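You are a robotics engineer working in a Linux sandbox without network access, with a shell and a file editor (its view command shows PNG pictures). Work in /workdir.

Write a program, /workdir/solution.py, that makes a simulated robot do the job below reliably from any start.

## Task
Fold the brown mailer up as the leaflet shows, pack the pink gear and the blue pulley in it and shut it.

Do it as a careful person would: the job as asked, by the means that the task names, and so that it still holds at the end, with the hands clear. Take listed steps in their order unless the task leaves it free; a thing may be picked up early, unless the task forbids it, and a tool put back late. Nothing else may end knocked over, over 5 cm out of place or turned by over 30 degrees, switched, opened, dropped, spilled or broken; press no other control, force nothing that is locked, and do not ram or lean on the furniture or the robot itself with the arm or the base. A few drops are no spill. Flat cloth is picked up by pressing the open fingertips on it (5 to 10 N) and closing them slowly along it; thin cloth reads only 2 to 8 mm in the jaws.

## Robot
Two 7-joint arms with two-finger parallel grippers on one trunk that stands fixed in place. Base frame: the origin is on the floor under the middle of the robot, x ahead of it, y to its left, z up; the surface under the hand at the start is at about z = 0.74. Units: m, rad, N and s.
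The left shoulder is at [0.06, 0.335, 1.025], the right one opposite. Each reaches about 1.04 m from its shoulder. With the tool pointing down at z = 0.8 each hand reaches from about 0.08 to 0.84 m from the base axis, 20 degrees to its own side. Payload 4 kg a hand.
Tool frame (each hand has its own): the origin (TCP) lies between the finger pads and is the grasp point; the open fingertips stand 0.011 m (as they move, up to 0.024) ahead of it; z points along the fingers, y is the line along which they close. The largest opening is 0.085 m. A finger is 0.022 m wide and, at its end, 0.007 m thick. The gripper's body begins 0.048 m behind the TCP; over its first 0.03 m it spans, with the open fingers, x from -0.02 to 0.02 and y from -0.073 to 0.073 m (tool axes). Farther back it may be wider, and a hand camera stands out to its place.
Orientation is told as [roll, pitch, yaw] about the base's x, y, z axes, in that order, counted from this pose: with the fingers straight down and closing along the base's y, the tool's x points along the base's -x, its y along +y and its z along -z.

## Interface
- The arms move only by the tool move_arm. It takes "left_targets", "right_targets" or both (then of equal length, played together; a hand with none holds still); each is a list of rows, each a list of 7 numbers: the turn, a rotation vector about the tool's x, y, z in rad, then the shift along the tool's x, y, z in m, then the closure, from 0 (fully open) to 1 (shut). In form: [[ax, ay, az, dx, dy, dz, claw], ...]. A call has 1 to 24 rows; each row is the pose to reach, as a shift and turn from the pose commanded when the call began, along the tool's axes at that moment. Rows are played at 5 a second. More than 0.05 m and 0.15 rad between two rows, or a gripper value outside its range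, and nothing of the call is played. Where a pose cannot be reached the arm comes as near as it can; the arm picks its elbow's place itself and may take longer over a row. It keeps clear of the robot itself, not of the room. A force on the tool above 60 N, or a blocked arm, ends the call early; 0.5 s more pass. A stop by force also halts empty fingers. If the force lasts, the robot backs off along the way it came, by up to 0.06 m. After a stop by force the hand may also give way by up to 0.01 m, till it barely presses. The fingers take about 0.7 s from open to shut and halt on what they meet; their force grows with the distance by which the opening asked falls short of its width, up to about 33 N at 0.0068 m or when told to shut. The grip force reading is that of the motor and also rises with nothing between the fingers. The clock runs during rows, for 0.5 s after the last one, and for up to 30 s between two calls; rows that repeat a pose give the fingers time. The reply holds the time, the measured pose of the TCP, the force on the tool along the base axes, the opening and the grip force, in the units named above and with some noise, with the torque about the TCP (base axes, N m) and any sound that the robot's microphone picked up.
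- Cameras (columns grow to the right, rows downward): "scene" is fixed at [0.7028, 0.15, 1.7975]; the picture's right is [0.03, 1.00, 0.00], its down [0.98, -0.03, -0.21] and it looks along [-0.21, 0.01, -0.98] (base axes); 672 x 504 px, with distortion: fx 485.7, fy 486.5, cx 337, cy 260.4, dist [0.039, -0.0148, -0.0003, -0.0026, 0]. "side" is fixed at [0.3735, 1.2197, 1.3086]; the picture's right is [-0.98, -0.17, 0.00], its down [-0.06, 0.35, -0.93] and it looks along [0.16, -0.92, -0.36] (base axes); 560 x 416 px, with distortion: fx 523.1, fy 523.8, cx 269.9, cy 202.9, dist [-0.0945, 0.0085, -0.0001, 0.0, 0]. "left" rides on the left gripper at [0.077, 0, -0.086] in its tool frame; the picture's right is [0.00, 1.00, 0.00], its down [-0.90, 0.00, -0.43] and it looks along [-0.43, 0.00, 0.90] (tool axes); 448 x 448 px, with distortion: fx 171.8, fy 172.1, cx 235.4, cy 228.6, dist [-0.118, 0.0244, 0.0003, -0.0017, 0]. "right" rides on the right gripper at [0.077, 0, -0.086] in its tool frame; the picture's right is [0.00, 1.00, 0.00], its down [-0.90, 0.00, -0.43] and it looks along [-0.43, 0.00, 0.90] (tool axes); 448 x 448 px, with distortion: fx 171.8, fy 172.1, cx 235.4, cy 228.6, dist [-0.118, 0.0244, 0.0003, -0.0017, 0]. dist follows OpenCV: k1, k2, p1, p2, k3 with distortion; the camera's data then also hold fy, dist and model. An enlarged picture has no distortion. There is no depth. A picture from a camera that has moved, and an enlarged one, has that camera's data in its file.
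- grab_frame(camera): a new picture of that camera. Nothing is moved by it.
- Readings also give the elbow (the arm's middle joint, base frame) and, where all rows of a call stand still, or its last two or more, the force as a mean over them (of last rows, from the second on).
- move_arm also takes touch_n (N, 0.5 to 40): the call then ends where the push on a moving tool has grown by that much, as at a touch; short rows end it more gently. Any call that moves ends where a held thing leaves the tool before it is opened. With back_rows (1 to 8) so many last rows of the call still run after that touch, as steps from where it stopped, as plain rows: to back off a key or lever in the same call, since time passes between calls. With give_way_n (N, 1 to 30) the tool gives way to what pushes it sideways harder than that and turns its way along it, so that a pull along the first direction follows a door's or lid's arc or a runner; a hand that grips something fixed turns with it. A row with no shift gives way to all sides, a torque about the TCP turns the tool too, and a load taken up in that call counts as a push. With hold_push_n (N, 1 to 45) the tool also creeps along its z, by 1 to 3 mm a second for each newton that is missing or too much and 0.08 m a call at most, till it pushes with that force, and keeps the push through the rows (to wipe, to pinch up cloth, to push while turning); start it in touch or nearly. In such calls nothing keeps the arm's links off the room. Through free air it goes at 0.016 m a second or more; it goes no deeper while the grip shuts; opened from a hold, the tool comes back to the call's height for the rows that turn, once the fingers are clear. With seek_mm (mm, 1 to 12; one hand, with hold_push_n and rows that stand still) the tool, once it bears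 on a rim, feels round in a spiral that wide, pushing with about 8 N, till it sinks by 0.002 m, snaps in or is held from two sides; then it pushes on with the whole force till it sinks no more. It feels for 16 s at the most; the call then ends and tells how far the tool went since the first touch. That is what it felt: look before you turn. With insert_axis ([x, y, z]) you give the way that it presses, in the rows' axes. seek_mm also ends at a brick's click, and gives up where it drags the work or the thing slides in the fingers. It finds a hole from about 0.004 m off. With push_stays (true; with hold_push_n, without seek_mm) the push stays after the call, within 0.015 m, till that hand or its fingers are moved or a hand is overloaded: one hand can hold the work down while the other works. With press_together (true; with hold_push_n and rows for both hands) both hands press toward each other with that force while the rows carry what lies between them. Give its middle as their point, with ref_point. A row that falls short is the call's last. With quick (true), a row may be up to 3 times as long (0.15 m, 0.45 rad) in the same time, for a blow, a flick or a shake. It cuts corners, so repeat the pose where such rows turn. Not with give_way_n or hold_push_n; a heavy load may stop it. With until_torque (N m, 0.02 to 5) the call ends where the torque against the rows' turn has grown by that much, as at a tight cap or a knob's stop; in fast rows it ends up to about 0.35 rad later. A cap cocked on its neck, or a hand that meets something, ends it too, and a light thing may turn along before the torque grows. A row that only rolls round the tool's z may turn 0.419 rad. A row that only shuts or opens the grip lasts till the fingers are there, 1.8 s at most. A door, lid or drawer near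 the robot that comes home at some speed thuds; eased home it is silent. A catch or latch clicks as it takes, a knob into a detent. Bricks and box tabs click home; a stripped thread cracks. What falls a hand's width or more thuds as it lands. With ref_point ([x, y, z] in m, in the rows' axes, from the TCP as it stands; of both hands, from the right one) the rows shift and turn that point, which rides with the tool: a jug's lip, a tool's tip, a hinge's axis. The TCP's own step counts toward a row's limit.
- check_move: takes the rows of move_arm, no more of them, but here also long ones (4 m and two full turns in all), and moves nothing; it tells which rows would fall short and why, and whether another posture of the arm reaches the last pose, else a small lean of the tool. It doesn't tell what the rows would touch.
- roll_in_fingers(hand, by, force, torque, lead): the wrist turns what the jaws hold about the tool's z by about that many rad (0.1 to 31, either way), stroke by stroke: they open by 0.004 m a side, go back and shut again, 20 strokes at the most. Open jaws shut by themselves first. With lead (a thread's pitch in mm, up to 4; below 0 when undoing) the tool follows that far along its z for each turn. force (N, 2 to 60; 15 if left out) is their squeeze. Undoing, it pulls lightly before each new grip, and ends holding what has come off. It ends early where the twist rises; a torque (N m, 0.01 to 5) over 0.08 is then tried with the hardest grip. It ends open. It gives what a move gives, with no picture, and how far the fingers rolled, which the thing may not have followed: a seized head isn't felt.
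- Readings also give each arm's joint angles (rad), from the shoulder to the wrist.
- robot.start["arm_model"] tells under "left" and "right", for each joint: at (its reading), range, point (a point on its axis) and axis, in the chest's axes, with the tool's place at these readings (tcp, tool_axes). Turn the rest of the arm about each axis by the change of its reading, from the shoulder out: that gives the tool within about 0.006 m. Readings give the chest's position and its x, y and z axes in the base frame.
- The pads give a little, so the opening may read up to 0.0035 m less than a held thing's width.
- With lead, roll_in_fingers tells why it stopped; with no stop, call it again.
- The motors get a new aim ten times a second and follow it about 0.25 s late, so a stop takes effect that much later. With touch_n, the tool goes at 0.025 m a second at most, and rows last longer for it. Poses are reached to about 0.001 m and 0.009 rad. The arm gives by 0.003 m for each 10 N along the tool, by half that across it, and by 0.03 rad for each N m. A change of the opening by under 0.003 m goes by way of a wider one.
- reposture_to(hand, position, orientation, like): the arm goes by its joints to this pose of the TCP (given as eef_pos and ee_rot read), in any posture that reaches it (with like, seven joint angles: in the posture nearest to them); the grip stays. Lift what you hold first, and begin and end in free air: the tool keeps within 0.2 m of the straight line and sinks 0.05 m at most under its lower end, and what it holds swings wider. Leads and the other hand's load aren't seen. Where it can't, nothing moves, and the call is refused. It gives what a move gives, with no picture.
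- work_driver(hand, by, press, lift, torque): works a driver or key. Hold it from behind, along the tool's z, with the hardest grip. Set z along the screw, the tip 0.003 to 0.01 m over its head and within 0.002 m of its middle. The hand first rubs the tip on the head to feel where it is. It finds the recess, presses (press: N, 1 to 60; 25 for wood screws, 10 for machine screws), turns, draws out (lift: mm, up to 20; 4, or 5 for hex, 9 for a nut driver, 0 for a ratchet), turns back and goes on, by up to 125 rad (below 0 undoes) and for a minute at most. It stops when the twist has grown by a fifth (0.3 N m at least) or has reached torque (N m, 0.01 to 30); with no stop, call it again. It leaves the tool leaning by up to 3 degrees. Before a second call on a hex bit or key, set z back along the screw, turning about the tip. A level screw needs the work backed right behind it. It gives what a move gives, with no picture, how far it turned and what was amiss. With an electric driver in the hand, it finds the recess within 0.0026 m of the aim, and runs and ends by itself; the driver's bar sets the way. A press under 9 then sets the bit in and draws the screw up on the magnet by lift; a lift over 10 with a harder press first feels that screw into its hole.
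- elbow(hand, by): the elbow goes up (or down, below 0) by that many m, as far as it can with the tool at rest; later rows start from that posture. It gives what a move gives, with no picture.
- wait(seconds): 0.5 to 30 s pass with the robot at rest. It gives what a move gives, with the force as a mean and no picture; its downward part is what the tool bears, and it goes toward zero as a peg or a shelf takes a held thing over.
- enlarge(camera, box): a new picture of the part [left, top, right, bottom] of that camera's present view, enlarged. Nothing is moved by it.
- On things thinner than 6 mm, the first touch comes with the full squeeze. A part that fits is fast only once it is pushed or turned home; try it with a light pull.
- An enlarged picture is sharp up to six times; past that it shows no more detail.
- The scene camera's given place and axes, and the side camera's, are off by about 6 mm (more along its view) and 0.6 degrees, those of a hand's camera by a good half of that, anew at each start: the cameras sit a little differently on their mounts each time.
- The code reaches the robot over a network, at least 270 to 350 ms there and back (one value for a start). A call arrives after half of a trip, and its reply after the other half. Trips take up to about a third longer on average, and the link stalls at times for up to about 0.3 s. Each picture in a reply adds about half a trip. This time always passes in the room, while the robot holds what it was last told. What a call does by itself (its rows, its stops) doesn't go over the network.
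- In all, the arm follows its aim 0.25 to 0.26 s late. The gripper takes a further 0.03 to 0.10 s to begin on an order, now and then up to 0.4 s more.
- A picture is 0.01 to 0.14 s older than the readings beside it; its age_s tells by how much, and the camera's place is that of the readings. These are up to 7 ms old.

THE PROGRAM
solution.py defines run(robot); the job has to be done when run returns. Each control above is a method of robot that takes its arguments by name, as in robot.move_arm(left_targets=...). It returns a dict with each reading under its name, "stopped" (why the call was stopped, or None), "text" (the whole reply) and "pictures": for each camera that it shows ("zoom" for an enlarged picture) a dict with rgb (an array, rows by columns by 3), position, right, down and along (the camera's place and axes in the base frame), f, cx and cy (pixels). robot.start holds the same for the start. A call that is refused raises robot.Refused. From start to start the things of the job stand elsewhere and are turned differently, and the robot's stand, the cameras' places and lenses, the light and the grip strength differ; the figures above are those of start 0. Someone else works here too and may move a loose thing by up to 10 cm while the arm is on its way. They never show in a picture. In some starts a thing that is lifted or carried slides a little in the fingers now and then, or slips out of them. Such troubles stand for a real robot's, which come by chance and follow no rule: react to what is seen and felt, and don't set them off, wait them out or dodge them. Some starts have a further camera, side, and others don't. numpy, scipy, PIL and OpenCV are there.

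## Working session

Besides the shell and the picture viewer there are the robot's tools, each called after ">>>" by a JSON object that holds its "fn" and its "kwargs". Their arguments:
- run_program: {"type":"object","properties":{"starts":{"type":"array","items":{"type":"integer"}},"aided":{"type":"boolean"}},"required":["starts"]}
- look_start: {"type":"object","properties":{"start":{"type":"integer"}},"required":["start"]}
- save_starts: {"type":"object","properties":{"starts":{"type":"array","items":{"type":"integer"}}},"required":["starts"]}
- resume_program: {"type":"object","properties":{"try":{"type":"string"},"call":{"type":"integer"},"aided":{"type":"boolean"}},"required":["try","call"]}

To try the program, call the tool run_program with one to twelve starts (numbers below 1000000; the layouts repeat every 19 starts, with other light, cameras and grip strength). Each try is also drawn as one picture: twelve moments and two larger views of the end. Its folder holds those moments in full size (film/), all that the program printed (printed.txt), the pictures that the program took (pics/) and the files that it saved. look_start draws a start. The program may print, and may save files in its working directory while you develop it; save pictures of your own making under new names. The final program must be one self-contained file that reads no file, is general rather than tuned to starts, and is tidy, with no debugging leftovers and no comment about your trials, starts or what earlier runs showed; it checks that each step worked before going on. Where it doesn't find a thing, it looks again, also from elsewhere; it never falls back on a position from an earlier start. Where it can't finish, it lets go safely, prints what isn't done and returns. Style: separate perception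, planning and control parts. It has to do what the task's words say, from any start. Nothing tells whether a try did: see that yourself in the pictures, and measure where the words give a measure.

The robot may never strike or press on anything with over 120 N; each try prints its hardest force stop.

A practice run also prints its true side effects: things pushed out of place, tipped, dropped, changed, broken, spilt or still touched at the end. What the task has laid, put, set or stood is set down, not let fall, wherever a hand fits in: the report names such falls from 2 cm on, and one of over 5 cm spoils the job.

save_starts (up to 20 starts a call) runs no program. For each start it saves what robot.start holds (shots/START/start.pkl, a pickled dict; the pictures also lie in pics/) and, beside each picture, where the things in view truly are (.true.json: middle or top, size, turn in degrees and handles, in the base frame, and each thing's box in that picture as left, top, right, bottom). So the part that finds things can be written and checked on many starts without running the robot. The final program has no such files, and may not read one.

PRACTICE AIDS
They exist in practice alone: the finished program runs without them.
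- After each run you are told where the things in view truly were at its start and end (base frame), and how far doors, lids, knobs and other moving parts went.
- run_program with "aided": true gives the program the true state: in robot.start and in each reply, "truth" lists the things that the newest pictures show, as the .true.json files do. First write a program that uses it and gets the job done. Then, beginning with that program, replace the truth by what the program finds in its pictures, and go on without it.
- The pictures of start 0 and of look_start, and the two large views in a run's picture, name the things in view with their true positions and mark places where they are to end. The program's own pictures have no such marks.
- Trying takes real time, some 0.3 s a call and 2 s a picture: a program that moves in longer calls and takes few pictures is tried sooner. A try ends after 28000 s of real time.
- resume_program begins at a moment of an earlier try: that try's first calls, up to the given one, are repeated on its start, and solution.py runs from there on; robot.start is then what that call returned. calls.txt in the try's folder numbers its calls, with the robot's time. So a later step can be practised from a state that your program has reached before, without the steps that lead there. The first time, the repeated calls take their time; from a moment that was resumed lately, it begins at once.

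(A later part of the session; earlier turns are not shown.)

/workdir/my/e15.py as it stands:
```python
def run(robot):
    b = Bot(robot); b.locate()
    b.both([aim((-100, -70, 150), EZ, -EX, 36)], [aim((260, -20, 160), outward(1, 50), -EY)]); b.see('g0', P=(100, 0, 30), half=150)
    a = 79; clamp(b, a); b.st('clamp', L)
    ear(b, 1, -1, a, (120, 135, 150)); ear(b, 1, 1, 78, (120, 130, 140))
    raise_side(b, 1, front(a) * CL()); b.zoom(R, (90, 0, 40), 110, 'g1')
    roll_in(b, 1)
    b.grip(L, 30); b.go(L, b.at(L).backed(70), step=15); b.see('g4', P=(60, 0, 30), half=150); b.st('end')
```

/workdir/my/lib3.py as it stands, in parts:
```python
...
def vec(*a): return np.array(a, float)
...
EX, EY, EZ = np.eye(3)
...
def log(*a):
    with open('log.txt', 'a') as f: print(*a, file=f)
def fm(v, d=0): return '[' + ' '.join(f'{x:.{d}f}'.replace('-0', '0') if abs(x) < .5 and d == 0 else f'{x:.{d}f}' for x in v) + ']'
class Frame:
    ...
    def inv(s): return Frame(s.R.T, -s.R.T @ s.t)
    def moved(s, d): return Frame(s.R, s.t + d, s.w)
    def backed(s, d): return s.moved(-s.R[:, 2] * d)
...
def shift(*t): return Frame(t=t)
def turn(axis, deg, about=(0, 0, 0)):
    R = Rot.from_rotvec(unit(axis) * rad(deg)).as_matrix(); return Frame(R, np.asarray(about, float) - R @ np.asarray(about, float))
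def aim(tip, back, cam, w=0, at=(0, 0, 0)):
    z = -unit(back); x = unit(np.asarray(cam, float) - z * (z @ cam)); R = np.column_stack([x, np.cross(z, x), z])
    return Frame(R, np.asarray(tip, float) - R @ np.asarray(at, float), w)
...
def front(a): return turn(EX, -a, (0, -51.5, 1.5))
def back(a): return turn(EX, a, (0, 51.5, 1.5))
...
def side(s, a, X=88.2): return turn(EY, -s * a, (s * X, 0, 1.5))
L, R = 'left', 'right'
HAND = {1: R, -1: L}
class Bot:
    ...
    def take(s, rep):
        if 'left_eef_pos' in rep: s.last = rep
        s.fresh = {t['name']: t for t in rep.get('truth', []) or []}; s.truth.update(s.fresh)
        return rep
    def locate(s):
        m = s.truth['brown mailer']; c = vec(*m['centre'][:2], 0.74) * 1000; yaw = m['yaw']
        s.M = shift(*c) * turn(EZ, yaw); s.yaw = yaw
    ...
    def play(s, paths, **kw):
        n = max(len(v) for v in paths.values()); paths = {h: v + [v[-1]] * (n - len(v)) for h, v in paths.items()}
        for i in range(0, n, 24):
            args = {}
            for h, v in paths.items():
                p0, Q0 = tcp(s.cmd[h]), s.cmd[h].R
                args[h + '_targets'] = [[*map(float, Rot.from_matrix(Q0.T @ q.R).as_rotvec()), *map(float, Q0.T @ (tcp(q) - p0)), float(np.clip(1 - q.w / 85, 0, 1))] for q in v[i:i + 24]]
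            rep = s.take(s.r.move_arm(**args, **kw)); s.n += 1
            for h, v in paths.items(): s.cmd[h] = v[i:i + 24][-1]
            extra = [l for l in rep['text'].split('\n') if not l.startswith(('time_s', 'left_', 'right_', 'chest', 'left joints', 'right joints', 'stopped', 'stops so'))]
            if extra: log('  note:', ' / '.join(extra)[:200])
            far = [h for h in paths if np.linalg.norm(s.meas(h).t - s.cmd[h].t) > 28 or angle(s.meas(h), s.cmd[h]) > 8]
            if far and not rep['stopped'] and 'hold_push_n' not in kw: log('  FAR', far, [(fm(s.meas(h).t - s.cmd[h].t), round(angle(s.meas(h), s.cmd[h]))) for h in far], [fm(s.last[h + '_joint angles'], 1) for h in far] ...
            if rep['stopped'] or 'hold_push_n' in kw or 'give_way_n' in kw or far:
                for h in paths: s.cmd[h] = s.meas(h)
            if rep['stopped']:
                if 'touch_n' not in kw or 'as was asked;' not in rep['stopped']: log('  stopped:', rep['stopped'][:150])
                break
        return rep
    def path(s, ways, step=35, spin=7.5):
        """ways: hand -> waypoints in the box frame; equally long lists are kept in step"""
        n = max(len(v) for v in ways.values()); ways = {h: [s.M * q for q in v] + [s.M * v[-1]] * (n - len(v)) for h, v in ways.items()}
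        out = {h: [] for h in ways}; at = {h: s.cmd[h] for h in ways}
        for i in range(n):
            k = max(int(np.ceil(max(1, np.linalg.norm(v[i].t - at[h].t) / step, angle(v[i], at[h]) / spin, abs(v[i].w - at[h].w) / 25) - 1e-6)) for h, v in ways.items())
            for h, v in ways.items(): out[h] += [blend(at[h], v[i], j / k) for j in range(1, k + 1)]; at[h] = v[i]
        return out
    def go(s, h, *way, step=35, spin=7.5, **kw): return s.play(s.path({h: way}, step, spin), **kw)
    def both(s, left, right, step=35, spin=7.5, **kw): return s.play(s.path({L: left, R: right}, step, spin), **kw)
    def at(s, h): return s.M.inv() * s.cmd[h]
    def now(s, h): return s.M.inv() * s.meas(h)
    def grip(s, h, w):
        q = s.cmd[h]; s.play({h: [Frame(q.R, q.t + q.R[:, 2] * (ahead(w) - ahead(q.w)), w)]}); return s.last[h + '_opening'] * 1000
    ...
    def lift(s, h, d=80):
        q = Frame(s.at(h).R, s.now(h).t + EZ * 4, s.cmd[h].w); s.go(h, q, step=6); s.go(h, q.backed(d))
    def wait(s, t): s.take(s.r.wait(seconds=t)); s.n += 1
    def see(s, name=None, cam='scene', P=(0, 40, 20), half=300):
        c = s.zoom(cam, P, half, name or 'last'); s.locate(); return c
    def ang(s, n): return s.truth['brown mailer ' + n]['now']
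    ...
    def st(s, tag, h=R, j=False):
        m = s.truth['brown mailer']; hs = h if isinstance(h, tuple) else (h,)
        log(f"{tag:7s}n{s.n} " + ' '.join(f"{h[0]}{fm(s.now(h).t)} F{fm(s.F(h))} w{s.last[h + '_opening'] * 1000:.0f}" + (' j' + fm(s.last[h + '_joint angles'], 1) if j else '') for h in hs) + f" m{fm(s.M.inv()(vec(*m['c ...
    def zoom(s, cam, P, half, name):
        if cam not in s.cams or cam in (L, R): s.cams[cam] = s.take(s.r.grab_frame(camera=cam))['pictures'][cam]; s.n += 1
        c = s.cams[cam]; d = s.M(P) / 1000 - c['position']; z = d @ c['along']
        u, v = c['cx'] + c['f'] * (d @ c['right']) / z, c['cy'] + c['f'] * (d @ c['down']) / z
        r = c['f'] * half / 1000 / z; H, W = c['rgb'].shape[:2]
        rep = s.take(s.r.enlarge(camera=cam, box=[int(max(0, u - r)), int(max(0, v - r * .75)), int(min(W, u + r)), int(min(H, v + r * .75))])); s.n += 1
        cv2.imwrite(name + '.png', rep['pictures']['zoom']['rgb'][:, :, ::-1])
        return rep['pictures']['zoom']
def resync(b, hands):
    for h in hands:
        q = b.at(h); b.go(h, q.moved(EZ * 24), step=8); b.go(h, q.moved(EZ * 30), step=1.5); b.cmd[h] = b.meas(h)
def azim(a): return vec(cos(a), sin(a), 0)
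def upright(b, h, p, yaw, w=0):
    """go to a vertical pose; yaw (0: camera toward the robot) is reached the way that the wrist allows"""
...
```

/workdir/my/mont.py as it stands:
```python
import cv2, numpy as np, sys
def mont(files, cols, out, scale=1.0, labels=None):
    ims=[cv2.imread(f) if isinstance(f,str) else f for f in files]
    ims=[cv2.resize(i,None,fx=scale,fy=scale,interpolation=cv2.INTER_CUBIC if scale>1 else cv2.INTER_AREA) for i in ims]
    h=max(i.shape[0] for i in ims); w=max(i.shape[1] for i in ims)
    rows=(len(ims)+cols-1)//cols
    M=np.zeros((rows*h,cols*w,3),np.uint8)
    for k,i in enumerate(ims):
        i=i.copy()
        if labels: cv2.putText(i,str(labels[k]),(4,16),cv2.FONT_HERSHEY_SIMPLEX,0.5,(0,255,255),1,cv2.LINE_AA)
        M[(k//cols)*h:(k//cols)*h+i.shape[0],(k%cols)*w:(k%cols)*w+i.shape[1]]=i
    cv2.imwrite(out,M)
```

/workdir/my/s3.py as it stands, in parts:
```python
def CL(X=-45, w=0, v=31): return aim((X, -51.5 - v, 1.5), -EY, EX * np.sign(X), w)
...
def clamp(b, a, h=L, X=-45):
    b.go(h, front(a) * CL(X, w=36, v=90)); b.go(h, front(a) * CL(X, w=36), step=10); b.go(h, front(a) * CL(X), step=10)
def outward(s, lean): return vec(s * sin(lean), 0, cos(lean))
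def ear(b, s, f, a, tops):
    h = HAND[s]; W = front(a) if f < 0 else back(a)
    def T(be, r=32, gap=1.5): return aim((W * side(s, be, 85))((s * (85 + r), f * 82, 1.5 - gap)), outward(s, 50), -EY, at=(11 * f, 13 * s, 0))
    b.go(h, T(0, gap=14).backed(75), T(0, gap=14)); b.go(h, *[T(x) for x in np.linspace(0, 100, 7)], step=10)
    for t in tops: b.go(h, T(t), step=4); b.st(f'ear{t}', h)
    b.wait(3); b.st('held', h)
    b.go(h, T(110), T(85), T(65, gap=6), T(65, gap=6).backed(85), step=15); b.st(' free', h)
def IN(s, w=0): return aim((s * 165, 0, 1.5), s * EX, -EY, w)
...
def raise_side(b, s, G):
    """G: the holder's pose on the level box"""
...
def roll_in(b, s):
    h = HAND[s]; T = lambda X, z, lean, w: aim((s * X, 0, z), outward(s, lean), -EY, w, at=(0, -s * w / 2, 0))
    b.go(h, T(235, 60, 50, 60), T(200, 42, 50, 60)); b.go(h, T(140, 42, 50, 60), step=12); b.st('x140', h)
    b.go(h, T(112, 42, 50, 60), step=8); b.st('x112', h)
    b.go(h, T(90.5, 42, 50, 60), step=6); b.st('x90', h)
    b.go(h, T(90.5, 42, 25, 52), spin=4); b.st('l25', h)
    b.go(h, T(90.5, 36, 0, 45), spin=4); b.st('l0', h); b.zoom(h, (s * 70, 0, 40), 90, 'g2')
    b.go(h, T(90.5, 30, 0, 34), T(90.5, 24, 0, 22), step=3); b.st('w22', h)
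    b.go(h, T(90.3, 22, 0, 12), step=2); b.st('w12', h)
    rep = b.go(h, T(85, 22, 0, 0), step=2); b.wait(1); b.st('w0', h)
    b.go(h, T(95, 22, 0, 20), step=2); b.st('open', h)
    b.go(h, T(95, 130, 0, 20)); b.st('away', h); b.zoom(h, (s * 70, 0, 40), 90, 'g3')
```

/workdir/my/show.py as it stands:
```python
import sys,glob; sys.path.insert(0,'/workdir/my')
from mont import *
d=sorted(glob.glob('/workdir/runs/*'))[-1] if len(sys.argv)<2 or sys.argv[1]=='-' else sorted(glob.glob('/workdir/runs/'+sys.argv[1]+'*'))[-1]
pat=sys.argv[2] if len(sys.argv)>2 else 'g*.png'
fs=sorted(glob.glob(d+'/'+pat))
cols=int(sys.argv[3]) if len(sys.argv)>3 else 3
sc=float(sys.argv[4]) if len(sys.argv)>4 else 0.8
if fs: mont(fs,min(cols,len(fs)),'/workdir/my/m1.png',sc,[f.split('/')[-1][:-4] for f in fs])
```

View /workdir/runs/033_start2/film.png

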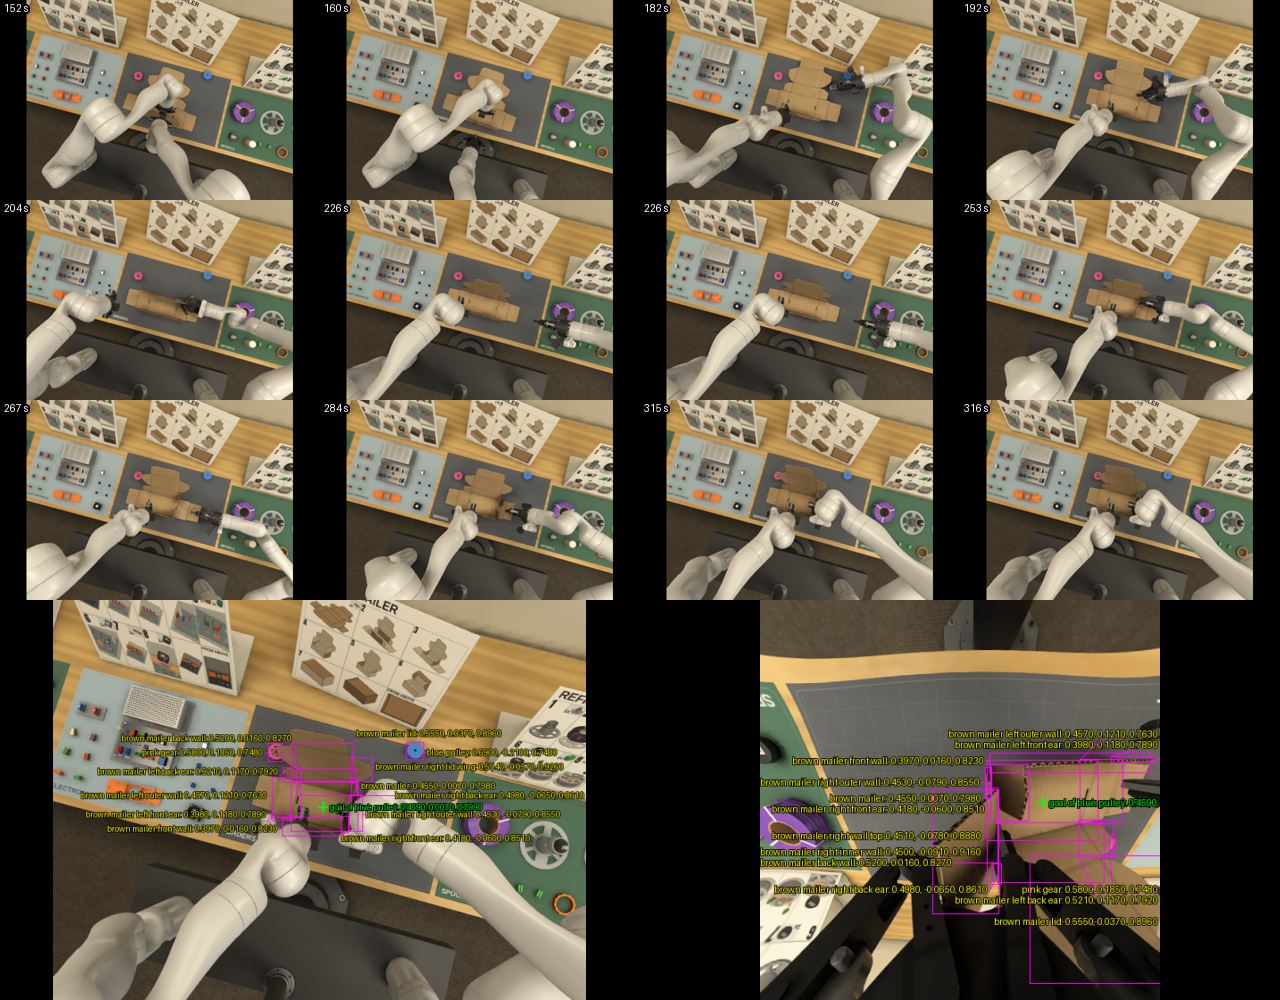

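```bash
cd /workdir; python3 - <<'EOF'
s=open('my/s3.py').read()
s=s.replace("at=(11 * f, 13 * s, 0))","at=(11 * f * np.clip((90 - be) / 15, -1, 1), 13 * s, 0))")
s=s.replace("b.go(h, *[T(x) for x in np.linspace(0, 100, 7)], step=10)","b.st('near', h); b.go(h, *[T(x) for x in np.linspace(0, 105, 8)], step=10); b.st('ear105', h)")
s=s.replace("b.go(h, T(110), T(85), T(65, gap=6), T(65, gap=6).backed(85), step=15)","b.go(h, T(125), T(105), T(105).moved(EX * s * 25), T(105).moved(EX * s * 25).backed(70), step=15)")
s=s.replace("b.go(h, T(235, 60, 50, 60), T(200, 42, 50, 60)); b.go(h, T(140, 42, 50, 60), step=12); b.st('x140', h)",
"b.go(h, T(255, 70, 50, 60), T(250, 16, 50, 60)); b.go(h, T(195, 16, 50, 60), step=15); b.st('x195', h); b.go(h, T(150, 36, 50, 60), step=12); b.st('x150', h)")
open('my/s3.py','w').write(s)
s=open('my/e15.py').read()
s=s.replace("(120, 135, 150)","(125, 145)").replace("(120, 130, 140)","(125, 145)")
open('my/e15.py','w').write(s)
EOF
cat my/lib3.py my/s3.py my/e15.py > solution.py
```

```text
(no output)
```

>>> {"fn": "resume_program", "kwargs": {"try": "032_start2", "call": 89, "aided": true}}

```text
start 2: the program ran to its end; ended at 315 s after 52 calls; force stops 0; side effects: none; picture: runs/034_start2/film.png
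truly, at the start (base frame, m): brown mailer middle [0.406, 0.007, 0.741], turned -94.0 degrees; pink gear middle [0.58, 0.185, 0.748], turned -122.0 degrees; brown mailer inside top [0.41, 0.006, 0.743], turned -94.0 degrees; blue pulley middle [0.69, -0.21, 0.748], turned 51.0 degrees; brown mailer right inner wall middle [0.393, -0.179, 0.741], turned to -0.0 degrees (shut 90.0, open 0.0); brown mailer right wall top middle [0.395, -0.146, 0.741], turned to -0.0 degrees (shut 90.0, open 0.0); brown mailer right back ear middle [0.479, -0.106, 0.741], turned to 0.0 degrees (shut 90.0, open 0.0); brown mailer right outer wall middle [0.398, -0.112, 0.741], turned to -0.0 degrees (shut 90.0, open 0.0); brown mailer right lid wing middle [0.561, -0.104, 0.741], turned to 0.0 degrees (shut 90.0, open 0.0); refill coil middle [0.53, -0.455, 0.761], turned -90.0 degrees; brown mailer left inner wall middle [0.419, 0.192, 0.741], turned to -0.0 degrees (shut 90.0, open 0.0); brown mailer left wall top middle [0.417, 0.159, 0.741], turned to -0.0 degrees (shut 90.0, open 0.0); brown mailer left back ear middle [0.494, 0.108, 0.741], turned to 0.0 degrees (shut 90.0, open 0.0); humidity meter middle [0.38, -0.44, 0.748], turned -90.0 degrees; heat sink middle [0.48, 0.335, 0.746], turned -93.0 degrees; brown mailer left outer wall middle [0.414, 0.125, 0.741], turned to -0.0 degrees (shut 90.0, open 0.0)
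truly, at the end (base frame, m): brown mailer middle [0.452, 0.001, 0.741], turned -90.0 degrees; pink gear middle [0.58, 0.185, 0.748], turned -122.0 degrees; brown mailer inside top [0.456, 0.001, 0.743], turned -90.0 degrees; blue pulley middle [0.69, -0.21, 0.748], turned 51.0 degrees; brown mailer right inner wall middle [0.452, -0.097, 0.808], turned to 70.3 degrees (shut 90.0, open 0.0); brown mailer front wall middle [0.394, 0.001, 0.771], turned to 78.8 degrees (shut 90.0, open 0.0); brown mailer right wall top middle [0.452, -0.124, 0.794], turned to 35.6 degrees (shut 90.0, open 0.0); brown mailer right lid wing middle [0.547, -0.099, 0.843], turned to 0.0 degrees (shut 90.0, open 0.0); brown mailer left front ear middle [0.394, 0.108, 0.77], turned to -0.3 degrees (shut 90.0, open 0.0); brown mailer right front ear middle [0.416, -0.088, 0.774], turned to 80.4 degrees (shut 90.0, open 0.0); brown mailer right back ear middle [0.495, -0.09, 0.777], turned to 74.9 degrees (shut 90.0, open 0.0); brown mailer right outer wall middle [0.452, -0.106, 0.766], turned to 53.1 degrees (shut 90.0, open 0.0); brown mailer lid middle [0.547, 0.001, 0.843], turned to -0.2 degrees (shut 90.0, open 0.0); brown mailer tuck flap middle [0.578, 0.001, 0.914], turned to -0.0 degrees (shut 90.0, open 0.0); brown mailer left outer wall middle [0.451, 0.12, 0.742], turned to 0.5 degrees (shut 90.0, open 0.0); brown mailer back wall middle [0.515, 0.001, 0.77], turned to 66.7 degrees (shut 90.0, open 0.0)
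truly, parts that move: brown mailer right inner wall turns from 90 (shut) to 0 (open) degrees: -0 at the start, -0.1 to 123 on the way, 70.3 at the end; brown mailer right wall top turns from 90 (shut) to 0 (open) degrees: -0 at the start, -0 to 67.4 on the way, 35.6 at the end; brown mailer right back ear turns from 90 (shut) to 0 (open) degrees: 0 at the start, -0.1 to 132.1 on the way, 74.9 at the end; brown mailer right outer wall turns from 90 (shut) to 0 (open) degrees: -0 at the start, -0.4 to 94.7 on the way, 53.1 at the end; brown mailer right lid wing turns from 90 (shut) to 0 (open) degrees: 0 at the start, 0 to 0 on the way, 0 at the end; brown mailer left inner wall turns from 90 (shut) to 0 (open) degrees: -0 at the start, -0 to 2.9 on the way, 1.3 at the end; brown mailer left wall top turns from 90 (shut) to 0 (open) degrees: -0 at the start, -0 to 4.5 on the way, 1.2 at the end; brown mailer left back ear turns from 90 (shut) to 0 (open) degrees: 0 at the start, -1.4 to 0 on the way, -1.2 at the end
```

```bash
cd /workdir; d=$(ls -d runs/* | tail -1); echo $d; cat $d/log.txt; python3 my/show.py - 'g*.png' 3 0.7
```

```text
runs/034_start2
clamp  n6 l[-45 -56 32] F[1 -1 -1] w3 m[0 1 2] 0 0 | bw=77 fw=79
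near   n7 r[125 -83 20] F[1 0 1] w0 m[0 1 2] 0 0 | bw=76 fw=79
ear105 n8 r[86 -16 28] F[2 -1 0] w0 m[-1 2 2] 0 0 | bw=75 fw=79 rfe=95
ear125 n9 r[76 -20 27] F[0 2 0] w0 m[0 1 2] 0 0 | bw=74 fw=79 rfe=118
ear145 n10 r[68 -27 26] F[-1 1 0] w0 m[0 0 2] 0 0 | bw=74 fw=79 rfe=141
held   n11 r[68 -27 26] F[0 1 0] w0 m[0 0 2] 0 0 | bw=74 fw=79 rfe=140
 free  n12 r[165 -16 73] F[0 -1 0] w0 m[0 1 2] 0 0 | bw=74 fw=79 rfe=80
near   n13 r[125 82 19] F[0 1 0] w0 m[0 1 2] 0 0 | bw=74 fw=79 rfe=80
ear105 n14 r[87 15 29] F[2 1 -0] w0 m[0 1 2] 0 0 | bw=80 fw=79 rbe=94 rfe=80
ear125 n15 r[76 20 28] F[2 -1 0] w0 m[-1 1 2] 0 0 | bw=77 fw=79 rbe=113 rfe=80
ear145 n16 r[68 27 26] F[1 0 1] w0 m[-1 1 2] 0 0 | bw=73 fw=78 rbe=132 rfe=80
held   n17 r[68 27 26] F[1 0 0] w0 m[-1 1 2] 0 0 | bw=72 fw=79 rbe=132 rfe=80
 free  n18 r[165 16 73] F[0 0 0] w0 m[0 1 2] 0 0 | bw=72 fw=79 rbe=75 rfe=80
pre    n19 r[244 0 85] F[-1 0 -1] w44 j[-1.2 1.8 -1.5 1.8 0.6 1.0 2.9] m[-2 1 24] 0 10 | bw=72 fw=79 liw=3 low=3 lwt=4 rfe=80
pinch  n21 l[-52 -57 46] F[1 0 1] w3 r[159 0 55] F[-1 -1 1] w3 m[-2 1 25] 0 10 | bw=72 fw=79 liw=3 low=3 lwt=4 rbe=75 rfe=80 riw=6 rwt=5
t22    n22 l[-46 -57 32] F[1 0 5] w3 r[159 0 31] F[0 -1 0] w3 m[0 1 3] 0 1 | bw=72 fw=79 rbe=75 rfe=80 riw=5 row=19 rwt=6
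t40    n23 r[147 0 51] F[1 0 -1] w3 m[-1 1 2] 0 1 | bw=72 fw=79 rbe=75 rfe=80 row=38
t60    n24 r[128 -1 68] F[1 0 -0] w3 m[-1 0 2] 0 0 | bw=72 fw=79 rbe=76 rfe=80 row=57
t78    n25 r[105 0 77] F[2 1 1] w3 m[-1 1 2] 0 0 | bw=70 fw=79 rbe=84 rfe=86 row=76
t91    n26 r[88 -1 79] F[0 0 -1] w3 m[-1 1 2] 0 0 | bw=70 fw=79 rbe=89 rfe=89 row=89
free   n30 r[185 0 125] F[0 0 0] w30 m[-1 1 2] 0 0 | bw=70 fw=79 rbe=75 rfe=80 row=48
x195   n34 r[176 1 39] F[1 0 0] w61 m[-1 1 2] 0 0 | bw=70 fw=79 rbe=75 rfe=80 row=49
x150   n35 r[131 0 59] F[1 1 0] w61 m[-1 1 2] 0 0 | bw=70 fw=79 rbe=84 rfe=86 row=77 rwt=2
x112   n36 r[94 0 66] F[2 0 1] w61 m[-2 1 2] 1 0 | bw=70 fw=79 rbe=99 rfe=107 riw=8 row=93 rwt=11
x90    n37 r[72 0 66] F[3 -1 2] w62 m[-2 1 2] 1 0 | bw=70 fw=79 rbe=103 rfe=120 riw=12 row=95 rwt=25
l25    n38 r[67 -1 55] F[1 0 3] w54 m[-2 1 2] 1 0 | bw=69 fw=79 rbe=105 rfe=108 riw=16 row=93 rwt=67
l0     n39 r[67 0 39] F[1 0 6] w48 m[-2 1 2] 1 0 | bw=68 fw=79 rbe=99 rfe=98 riw=63 row=92 rwt=66
w22    n42 r[79 1 28] F[0 0 4] w21 m[-1 1 2] 0 0 | bw=68 fw=79 rbe=89 rfe=89 riw=108 row=89 rwt=54
w12    n43 r[84 0 24] F[1 0 3] w11 m[-1 1 2] 0 0 | bw=68 fw=79 rbe=90 rfe=90 riw=122 row=90 rwt=55
w0     n45 r[85 -1 23] F[-3 -1 2] w9 m[0 1 2] 0 0 | bw=67 fw=79 rbe=90 rfe=90 riw=123 row=90 rwt=57
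open   n46 r[83 -1 23] F[-4 -1 3] w20 m[1 1 2] 0 0 | bw=67 fw=79 rbe=90 rfe=90 riw=119 row=90 rwt=48
away   n47 r[85 0 131] F[0 0 0] w19 m[-1 1 2] 0 0 | bw=67 fw=79 rbe=75 rfe=80 riw=70 row=53 rwt=36
end    n52 r[86 -1 130] F[0 1 0] w19 m[0 0 1] 0 0 | bw=67 fw=79 rbe=75 rfe=80 riw=70 row=53 rwt=36
```

View /workdir/my/m1.png

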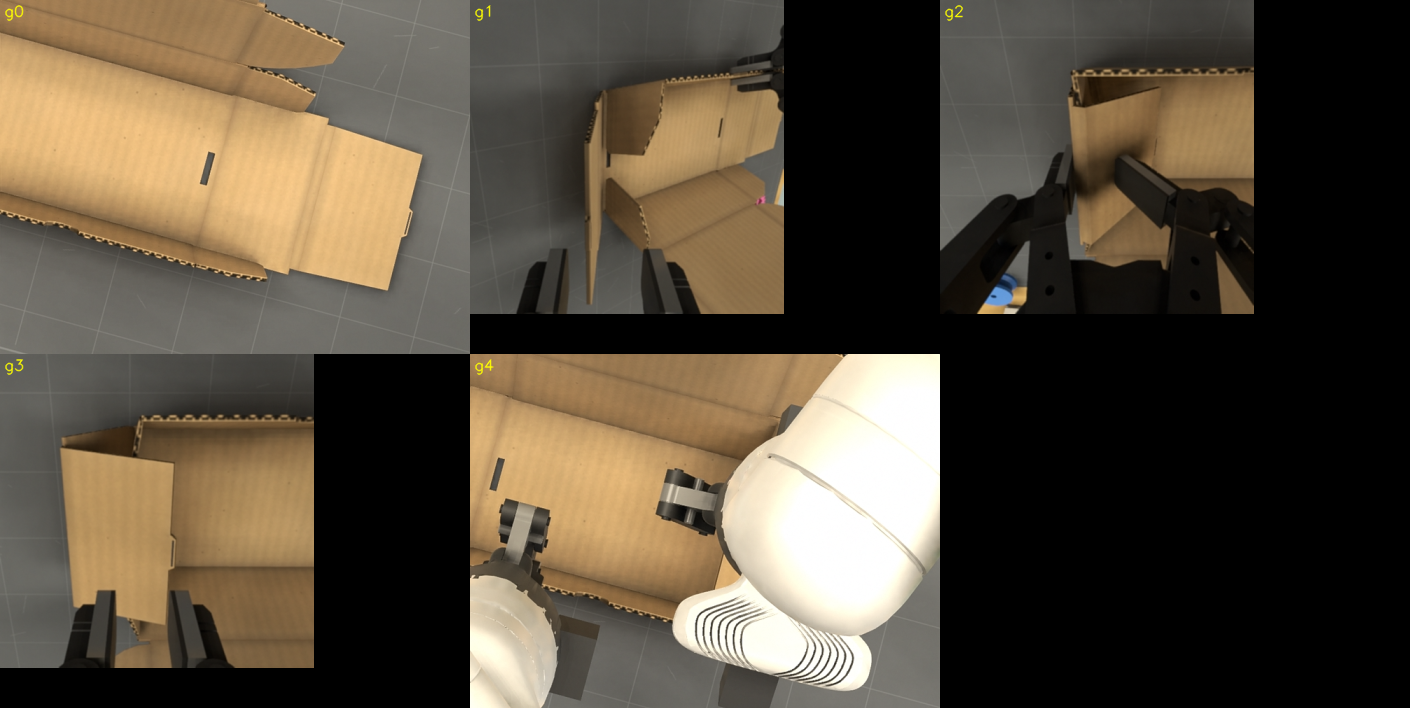

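```bash
cd /workdir; sed -n '128,141p' runs/034_start2/calls.txt
```

```text
128 298.7 s move_arm
129 299.0 s grab_frame
130 299.5 s enlarge
131 301.9 s move_arm
132 303.4 s move_arm
133 305.7 s move_arm
134 307.5 s wait
135 308.7 s move_arm
136 310.5 s move_arm
137 310.9 s grab_frame
138 311.3 s enlarge
139 312.9 s move_arm
140 314.7 s move_arm
141 315.1 s enlarge
```

```bash
cd /workdir; python3 - <<'EOF'
s=open('my/lib3.py').read()
s=s.replace("""            extra = [l for l in rep['text'].split('\\n') if not l.startswith(('time_s', 'left_', 'right_', 'chest', 'left joints', 'right joints', 'stopped', 'stops so'))]
            if extra: log('  note:', ' / '.join(extra)[:200])
""","            s.notes(rep)\n")
s=s.replace("    def path(s,","""    def notes(s, rep):
        extra = [l for l in rep['text'].split('\\n') if not l.startswith(('time_s', 'left_', 'right_', 'chest', 'left joints', 'right joints', 'stopped', 'stops so'))]
        if extra: log('  note:', ' / '.join(extra)[:200])
    def path(s,""")
s=s.replace("def wait(s, t): s.take(s.r.wait(seconds=t)); s.n += 1","def wait(s, t): s.notes(s.take(s.r.wait(seconds=t))); s.n += 1")
open('my/lib3.py','w').write(s)
EOF
cat > my/e16.py <<'EOF'
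def run(robot):
    b = Bot(robot); b.M = shift(451, 0, 740) * turn(EZ, -90); b.yaw = -90; h = R
    b.wait(.5); b.st('start'); q = b.at(h)
    for d in (4, 8, 12, 16, 20):
        b.go(h, q.moved(-EZ * d), step=2); b.st(f'd{d}')
    b.go(h, b.now(h), step=3); b.st('slack')
    b.grip(h, 20); b.st('open')
    b.go(h, b.at(h).moved(EZ * 110)); b.st('away', h); b.zoom(h, (70, 0, 40), 90, 'g3')
EOF
cat my/lib3.py my/s3.py my/e16.py > solution.py
```

```text
(no output)
```

>>> {"fn": "resume_program", "kwargs": {"try": "034_start2", "call": 134, "aided": true}}

```text
start 2: the program ran to its end; ended at 322 s after 11 calls; force stops 0; side effects: mailer front is still touched; picture: runs/035_start2/film.png
truly, at the start (base frame, m): brown mailer middle [0.406, 0.007, 0.741], turned -94.0 degrees; pink gear middle [0.58, 0.185, 0.748], turned -122.0 degrees; brown mailer inside top [0.41, 0.006, 0.743], turned -94.0 degrees; blue pulley middle [0.69, -0.21, 0.748], turned 51.0 degrees; brown mailer right inner wall middle [0.393, -0.179, 0.741], turned to -0.0 degrees (shut 90.0, open 0.0); brown mailer right wall top middle [0.395, -0.146, 0.741], turned to -0.0 degrees (shut 90.0, open 0.0); brown mailer right back ear middle [0.479, -0.106, 0.741], turned to 0.0 degrees (shut 90.0, open 0.0); brown mailer right outer wall middle [0.398, -0.112, 0.741], turned to -0.0 degrees (shut 90.0, open 0.0); brown mailer right lid wing middle [0.561, -0.104, 0.741], turned to 0.0 degrees (shut 90.0, open 0.0); refill coil middle [0.53, -0.455, 0.761], turned -90.0 degrees; brown mailer left inner wall middle [0.419, 0.192, 0.741], turned to -0.0 degrees (shut 90.0, open 0.0); brown mailer left wall top middle [0.417, 0.159, 0.741], turned to -0.0 degrees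 (shut 90.0, open 0.0); brown mailer left back ear middle [0.494, 0.108, 0.741], turned to 0.0 degrees (shut 90.0, open 0.0); humidity meter middle [0.38, -0.44, 0.748], turned -90.0 degrees; heat sink middle [0.48, 0.335, 0.746], turned -93.0 degrees; brown mailer left outer wall middle [0.414, 0.125, 0.741], turned to -0.0 degrees (shut 90.0, open 0.0)
truly, at the end (base frame, m): brown mailer middle [0.452, 0.001, 0.742], turned -90.0 degrees; pink gear middle [0.58, 0.185, 0.748], turned -122.0 degrees; brown mailer inside top [0.456, 0.001, 0.743], turned -90.0 degrees; blue pulley middle [0.69, -0.21, 0.748], turned 51.0 degrees; brown mailer front wall middle [0.394, 0.001, 0.771], turned to 78.9 degrees (shut 90.0, open 0.0); brown mailer left front ear middle [0.394, 0.108, 0.77], turned to -0.3 degrees (shut 90.0, open 0.0); brown mailer right inner wall middle [0.452, -0.096, 0.807], turned to 72.1 degrees (shut 90.0, open 0.0); brown mailer right wall top middle [0.452, -0.124, 0.794], turned to 35.1 degrees (shut 90.0, open 0.0); brown mailer left outer wall middle [0.451, 0.12, 0.742], turned to 0.6 degrees (shut 90.0, open 0.0); brown mailer right lid wing middle [0.549, -0.098, 0.843], turned to 0.0 degrees (shut 90.0, open 0.0); brown mailer right front ear middle [0.416, -0.088, 0.775], turned to 80.4 degrees (shut 90.0, open 0.0); brown mailer right back ear middle [0.495, -0.09, 0.777], turned to 74.9 degrees (shut 90.0, open 0.0); brown mailer right outer wall middle [0.452, -0.106, 0.766], turned to 53.1 degrees (shut 90.0, open 0.0); brown mailer left wall top middle [0.451, 0.153, 0.742], turned to 1.2 degrees (shut 90.0, open 0.0); brown mailer back wall middle [0.516, 0.001, 0.77], turned to 65.9 degrees (shut 90.0, open 0.0); brown mailer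 lid middle [0.549, 0.001, 0.843], turned to -0.2 degrees (shut 90.0, open 0.0)
truly, parts that move: brown mailer right inner wall turns from 90 (shut) to 0 (open) degrees: -0 at the start, -0.1 to 123 on the way, 72.1 at the end; brown mailer right wall top turns from 90 (shut) to 0 (open) degrees: -0 at the start, -0 to 67.4 on the way, 35.1 at the end; brown mailer right back ear turns from 90 (shut) to 0 (open) degrees: 0 at the start, -0.1 to 132.1 on the way, 74.9 at the end; brown mailer right outer wall turns from 90 (shut) to 0 (open) degrees: -0 at the start, -0.4 to 94.7 on the way, 53.1 at the end; brown mailer right lid wing turns from 90 (shut) to 0 (open) degrees: 0 at the start, 0 to 0 on the way, 0 at the end; brown mailer left inner wall turns from 90 (shut) to 0 (open) degrees: -0 at the start, -0 to 2.9 on the way, 1.3 at the end; brown mailer left wall top turns from 90 (shut) to 0 (open) degrees: -0 at the start, -0 to 4.5 on the way, 1.2 at the end; brown mailer left back ear turns from 90 (shut) to 0 (open) degrees: 0 at the start, -1.4 to 0 on the way, -1.2 at the end
```

```bash
cd /workdir; d=$(ls -d runs/* | tail -1); echo $d; cat $d/log.txt
```

```text
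runs/035_start2
start  n1 r[85 -1 23] F[-2 -1 2] w9 m[0 1 2] 0 0 | bw=67 fw=79 rbe=90 rfe=90 riw=123 row=90 rwt=57
d4     n2 r[85 -1 23] F[-2 -3 11] w9 m[0 1 2] 0 0 | bw=67 fw=79 rbe=90 rfe=90 riw=122 row=90 rwt=57
d8     n3 r[85 -1 23] F[0 -4 19] w9 m[0 1 2] 0 0 | bw=67 fw=79 rbe=90 rfe=90 riw=122 row=90 rwt=57
d12    n4 r[85 0 23] F[1 -5 28] w9 m[-1 1 2] 0 0 | bw=67 fw=79 rbe=90 rfe=90 riw=122 row=90 rwt=57
d16    n5 r[85 0 23] F[4 -8 36] w9 m[-1 1 2] 0 0 | bw=66 fw=79 rbe=90 rfe=90 riw=122 row=90 rwt=58
d20    n6 r[84 0 23] F[5 -9 45] w9 m[-1 1 2] 0 0 | bw=66 fw=79 rbe=90 rfe=90 riw=122 row=90 rwt=58
slack  n7 r[85 0 23] F[-2 0 3] w9 m[-1 1 2] 0 0 | bw=66 fw=79 rbe=90 rfe=90 riw=122 row=90 rwt=58
open   n8 r[84 0 23] F[-3 -1 2] w20 m[0 1 2] 0 0 | bw=66 fw=79 rbe=90 rfe=90 riw=119 row=90 rwt=49
away   n9 r[86 0 131] F[-1 1 -1] w20 m[-1 0 2] 0 0 | bw=66 fw=79 rbe=75 rfe=80 riw=72 row=53 rwt=35
```

```bash
cd /workdir; cat > my/e17.py <<'EOF'
def run(robot):
    b = Bot(robot); b.locate(); resync(b, [L]); b.lift(L)
    b.both(upright(b, L, (-120, -60, 200), 270), upright(b, R, (260, 60, 200), 0)); b.see('g0')
    a = b.ang('front wall'); clamp(b, a); b.st('clamp', L)
    for al in (100, 115, 125, 135, 143, 150):
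        b.go(L, front(al - 4) * CL(), front(al) * CL(), spin=4); b.st(f'a{al}', L, al == 150); log(fm(b.M.R.T @ vec(*b.last['left_torque']), 2))
    b.wait(4); b.st('held', L)
    b.go(L, *[front(al) * CL() for al in (135, 120, 105, 88)]); b.grip(L, 36); b.st('open', L); b.go(L, b.at(L).backed(60)); b.st('free', L)
    for i in range(3): b.wait(8); b.st('wait', L)
EOF
cat my/lib3.py my/s3.py my/e17.py > solution.py
```

```text
(no output)
```

>>> {"fn": "resume_program", "kwargs": {"try": "021_start2", "call": 52, "aided": true}}

```text
start 2: the program ran to its end; ended at 220 s after 23 calls; force stops 0; side effects: none; picture: runs/036_start2/film.png
truly, at the start (base frame, m): brown mailer middle [0.406, 0.007, 0.741], turned -94.0 degrees; pink gear middle [0.58, 0.185, 0.748], turned -122.0 degrees; brown mailer inside top [0.41, 0.006, 0.743], turned -94.0 degrees; blue pulley middle [0.69, -0.21, 0.748], turned 51.0 degrees; brown mailer right inner wall middle [0.393, -0.179, 0.741], turned to -0.0 degrees (shut 90.0, open 0.0); brown mailer right wall top middle [0.395, -0.146, 0.741], turned to -0.0 degrees (shut 90.0, open 0.0); brown mailer right back ear middle [0.479, -0.106, 0.741], turned to 0.0 degrees (shut 90.0, open 0.0); brown mailer right outer wall middle [0.398, -0.112, 0.741], turned to -0.0 degrees (shut 90.0, open 0.0); brown mailer right lid wing middle [0.561, -0.104, 0.741], turned to 0.0 degrees (shut 90.0, open 0.0); refill coil middle [0.53, -0.455, 0.761], turned -90.0 degrees; brown mailer left inner wall middle [0.419, 0.192, 0.741], turned to -0.0 degrees (shut 90.0, open 0.0); brown mailer left wall top middle [0.417, 0.159, 0.741], turned to -0.0 degrees (shut 90.0, open 0.0); brown mailer left back ear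 middle [0.494, 0.108, 0.741], turned to 0.0 degrees (shut 90.0, open 0.0); humidity meter middle [0.38, -0.44, 0.748], turned -90.0 degrees; heat sink middle [0.48, 0.335, 0.746], turned -93.0 degrees; brown mailer left outer wall middle [0.414, 0.125, 0.741], turned to -0.0 degrees (shut 90.0, open 0.0)
truly, at the end (base frame, m): brown mailer middle [0.403, 0.01, 0.742], turned -94.0 degrees; pink gear middle [0.58, 0.185, 0.748], turned -122.0 degrees; brown mailer inside top [0.407, 0.01, 0.743], turned -94.0 degrees; blue pulley middle [0.69, -0.21, 0.748], turned 51.0 degrees; brown mailer front wall middle [0.351, 0.013, 0.772], turned to 87.6 degrees (shut 90.0, open 0.0); brown mailer left front ear middle [0.354, 0.12, 0.77], turned to -11.7 degrees (shut 90.0, open 0.0); brown mailer left outer wall middle [0.412, 0.129, 0.742], turned to 0.2 degrees (shut 90.0, open 0.0); brown mailer left wall top middle [0.414, 0.162, 0.742], turned to -0.0 degrees (shut 90.0, open 0.0); brown mailer right front ear middle [0.339, -0.093, 0.77], turned to -11.7 degrees (shut 90.0, open 0.0); brown mailer back wall middle [0.485, 0.004, 0.741], turned to 0.0 degrees (shut 90.0, open 0.0); brown mailer left back ear middle [0.491, 0.111, 0.742], turned to 0.1 degrees (shut 90.0, open 0.0); brown mailer left inner wall middle [0.416, 0.195, 0.742], turned to -0.0 degrees (shut 90.0, open 0.0); brown mailer right outer wall middle [0.395, -0.109, 0.742], turned to 0.1 degrees (shut 90.0, open 0.0); brown mailer right back ear middle [0.476, -0.103, 0.742], turned to 0.1 degrees (shut 90.0, open 0.0); brown mailer right wall top middle [0.393, -0.143, 0.742], turned to -0.0 degrees (shut 90.0, open 0.0); brown mailer right inner wall middle [0.391, -0.176, 0.742], turned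 to -0.0 degrees (shut 90.0, open 0.0)
truly, parts that move: brown mailer right inner wall turns from 90 (shut) to 0 (open) degrees: -0 at the start, -0 to -0 on the way, -0 at the end; brown mailer right wall top turns from 90 (shut) to 0 (open) degrees: -0 at the start, -0 to -0 on the way, -0 at the end; brown mailer right back ear turns from 90 (shut) to 0 (open) degrees: 0 at the start, 0 to 0.1 on the way, 0.1 at the end; brown mailer right outer wall turns from 90 (shut) to 0 (open) degrees: -0 at the start, -0 to 0.2 on the way, 0.1 at the end; brown mailer right lid wing turns from 90 (shut) to 0 (open) degrees: 0 at the start, 0 to 0 on the way, 0 at the end; brown mailer left inner wall turns from 90 (shut) to 0 (open) degrees: -0 at the start, -0 to -0 on the way, -0 at the end; brown mailer left wall top turns from 90 (shut) to 0 (open) degrees: -0 at the start, -0 to -0 on the way, -0 at the end; brown mailer left back ear turns from 90 (shut) to 0 (open) degrees: 0 at the start, 0 to 0.1 on the way, 0.1 at the end
```

```bash
cd /workdir; d=$(ls -d runs/* | tail -1); echo $d; cat $d/log.txt
```

```text
runs/036_start2
clamp  n10 l[-45 -57 32] F[0 0 0] w3 m[-1 0 2] 0 0 | fw=79
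a100   n11 l[-45 -46 32] F[0 0 2] w3 m[-1 0 2] 0 0 | fw=100
[0.06 0.10 0.02]
a115   n12 l[-45 -38 29] F[0 0 2] w3 m[0 0 2] 0 0 | fw=115
[0.02 0.10 -0.01]
a125   n13 l[-45 -33 27] F[0 0 0] w3 m[-1 0 2] 0 0 | fw=125
[0.04 -0.07 0.03]
a135   n14 l[-45 -29 24] F[-1 0 1] w3 m[-1 0 2] 0 0 | fw=134
[0.05 -0.06 0.01]
a143   n15 l[-44 -25 23] F[0 -1 8] w3 m[0 2 2] 0 1 | fw=140 lfe=-5 rfe=-5
[0.40 -0.00 0.19]
a150   n16 l[-44 -23 21] F[0 -2 12] w3 j[0.5 1.4 0.0 0.8 -0.4 2.0 -1.9] m[0 2 3] 0 2 | fw=146 lfe=-16 rfe=-16
[0.65 0.10 0.07]
held   n17 l[-44 -23 18] F[0 1 6] w3 m[0 2 2] 0 0 | fw=148 lfe=-28 rfe=-28
open   n19 l[-46 -53 33] F[0 0 0] w36 m[-2 0 2] 0 0 | fw=88 lfe=-12 rfe=-12
free   n20 l[-46 -55 94] F[0 0 0] w36 m[-2 0 2] 0 0 | fw=88 lfe=-12 rfe=-12
wait   n21 l[-46 -54 94] F[0 0 0] w36 m[-2 0 2] 0 0 | fw=88 lfe=-12 rfe=-12
wait   n22 l[-46 -54 94] F[0 0 0] w36 m[-2 0 2] 0 0 | fw=88 lfe=-12 rfe=-12
wait   n23 l[-46 -54 94] F[0 0 0] w36 m[-2 0 2] 0 0 | fw=88 lfe=-12 rfe=-12
```

```bash
cd /workdir; cat >> my/s3.py <<'EOF'
def BE(al, w=0, g=25): return back(al) * side(1, -max(0, al - 110) * .9, 85) * aim((94, 51.5 + 27, 1.5), azim(g), EY, w)
def back_wall(b, a, G, top=148):
    roll = lambda r: turn(EY, -r, (-130, 0, 2))
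    b.both([roll(r) * front(a - r / 3) * G for r in (6, 12, 16)], [(roll(16) * BE(0, 40)).backed(110).moved(EZ * 40)], spin=6); b.st('rolled', L)
    b.go(R, (roll(16) * BE(0, 40)).backed(65)); b.go(R, (roll(16) * BE(0, 40)).backed(2), step=10)
    b.go(R, roll(16) * BE(0), step=10); b.st('pinch', (L, R))
    rs = (13, 10, 7, 4, 2, 0)
    b.both([roll(r) * front(a - r / 3) * G for r in rs], [roll(r) * BE((16 - r) * 4) for r in rs], spin=4); b.st('r0', (L, R))
    b.go(R, BE(75), BE(85), spin=5); b.st('a85', (L, R), True)
    b.grip(L, 30); b.go(L, b.at(L).backed(60), step=15); b.go(L, b.at(L).moved(vec(-190, 0, 60)))
    for als in ((100, 110), (120, 130), (135, 140), (144, top)):
        b.go(R, *[BE(al) for al in als], spin=4, step=5); b.st(f'a{als[-1]}', R, als[-1] == top)
    b.wait(4); b.st('held', R); b.zoom('scene', (0, 0, 30), 200, 'g0')
    b.go(R, *[BE(al) for al in (135, 122, 110, 98, 87)], spin=5); b.st('back', R)
    b.grip(R, 30); b.go(R, b.at(R).backed(70), step=15); b.st('free', R)
def roll_in(b, s):
    h = HAND[s]; T = lambda X, z, lean, w: aim((s * X, 0, z), outward(s, lean), -EY, w, at=(0, -s * w / 2, 0))
    b.go(h, T(255, 70, 50, 60), T(250, 16, 50, 60)); b.go(h, T(195, 16, 50, 60), T(150, 36, 50, 60), step=15); b.st('x150', h)
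    b.go(h, T(112, 42, 50, 60), T(91, 42, 50, 60), step=8); b.st('x90', h)
    b.go(h, T(91, 50, 32, 42), spin=4); b.st('l32', h)
    b.go(h, T(91, 52, 25, 24), spin=2); b.st('l25', h); b.zoom(h, (s * 70, 0, 40), 90, 'g1')
    b.go(h, T(91, 45, 12, 18), spin=2); b.st('l12', h)
    b.go(h, T(91, 32, 0, 15), step=3, spin=3); b.st('l0', h)
    b.go(h, T(91, 18, 0, 15), step=3); b.st('z18', h); b.zoom(h, (s * 70, 0, 40), 90, 'g2')
    b.go(h, T(85, 18, 0, 0), step=2); b.wait(1); b.st('w0', h)
    b.go(h, T(95, 18, 0, 20), step=2); b.st('open', h)
    b.go(h, T(95, 130, 0, 20)); b.st('away', h); b.zoom(h, (s * 70, 0, 40), 90, 'g3')
EOF
cat > my/e18.py <<'EOF'
def run(robot):
    b = Bot(robot); b.see(); a = b.ang('front wall')
    b.go(R, *upright(b, R, (260, 60, 200), -150)); b.see(); clamp(b, a)
    S = shift(450, 0, 740) * turn(EZ, -90)
    b.go(L, b.M.inv() * S * front(a) * CL(), step=10, spin=3); b.M = S; b.yaw = -90; b.st('moved', L)
    back_wall(b, a, CL())
    b.both([aim((-100, -70, 150), EZ, -EX, 36)], [aim((260, -20, 160), outward(1, 50), -EY)]); b.see(P=(100, 0, 30), half=150); b.st('look')
    a = b.ang('front wall'); clamp(b, a); b.st('clamp', L)
    ear(b, 1, -1, a, (125, 145)); ear(b, 1, 1, b.ang('back wall'), (125, 150))
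    raise_side(b, 1, front(a) * CL())
    roll_in(b, 1)
    b.grip(L, 30); b.go(L, b.at(L).backed(70), step=15); b.see('g4', P=(60, 0, 30), half=150); b.st('end')
EOF
cat my/lib3.py my/s3.py my/e18.py > solution.py; tail -1 runs/036_start2/calls.txt
```

```text
75 219.8 s wait
```

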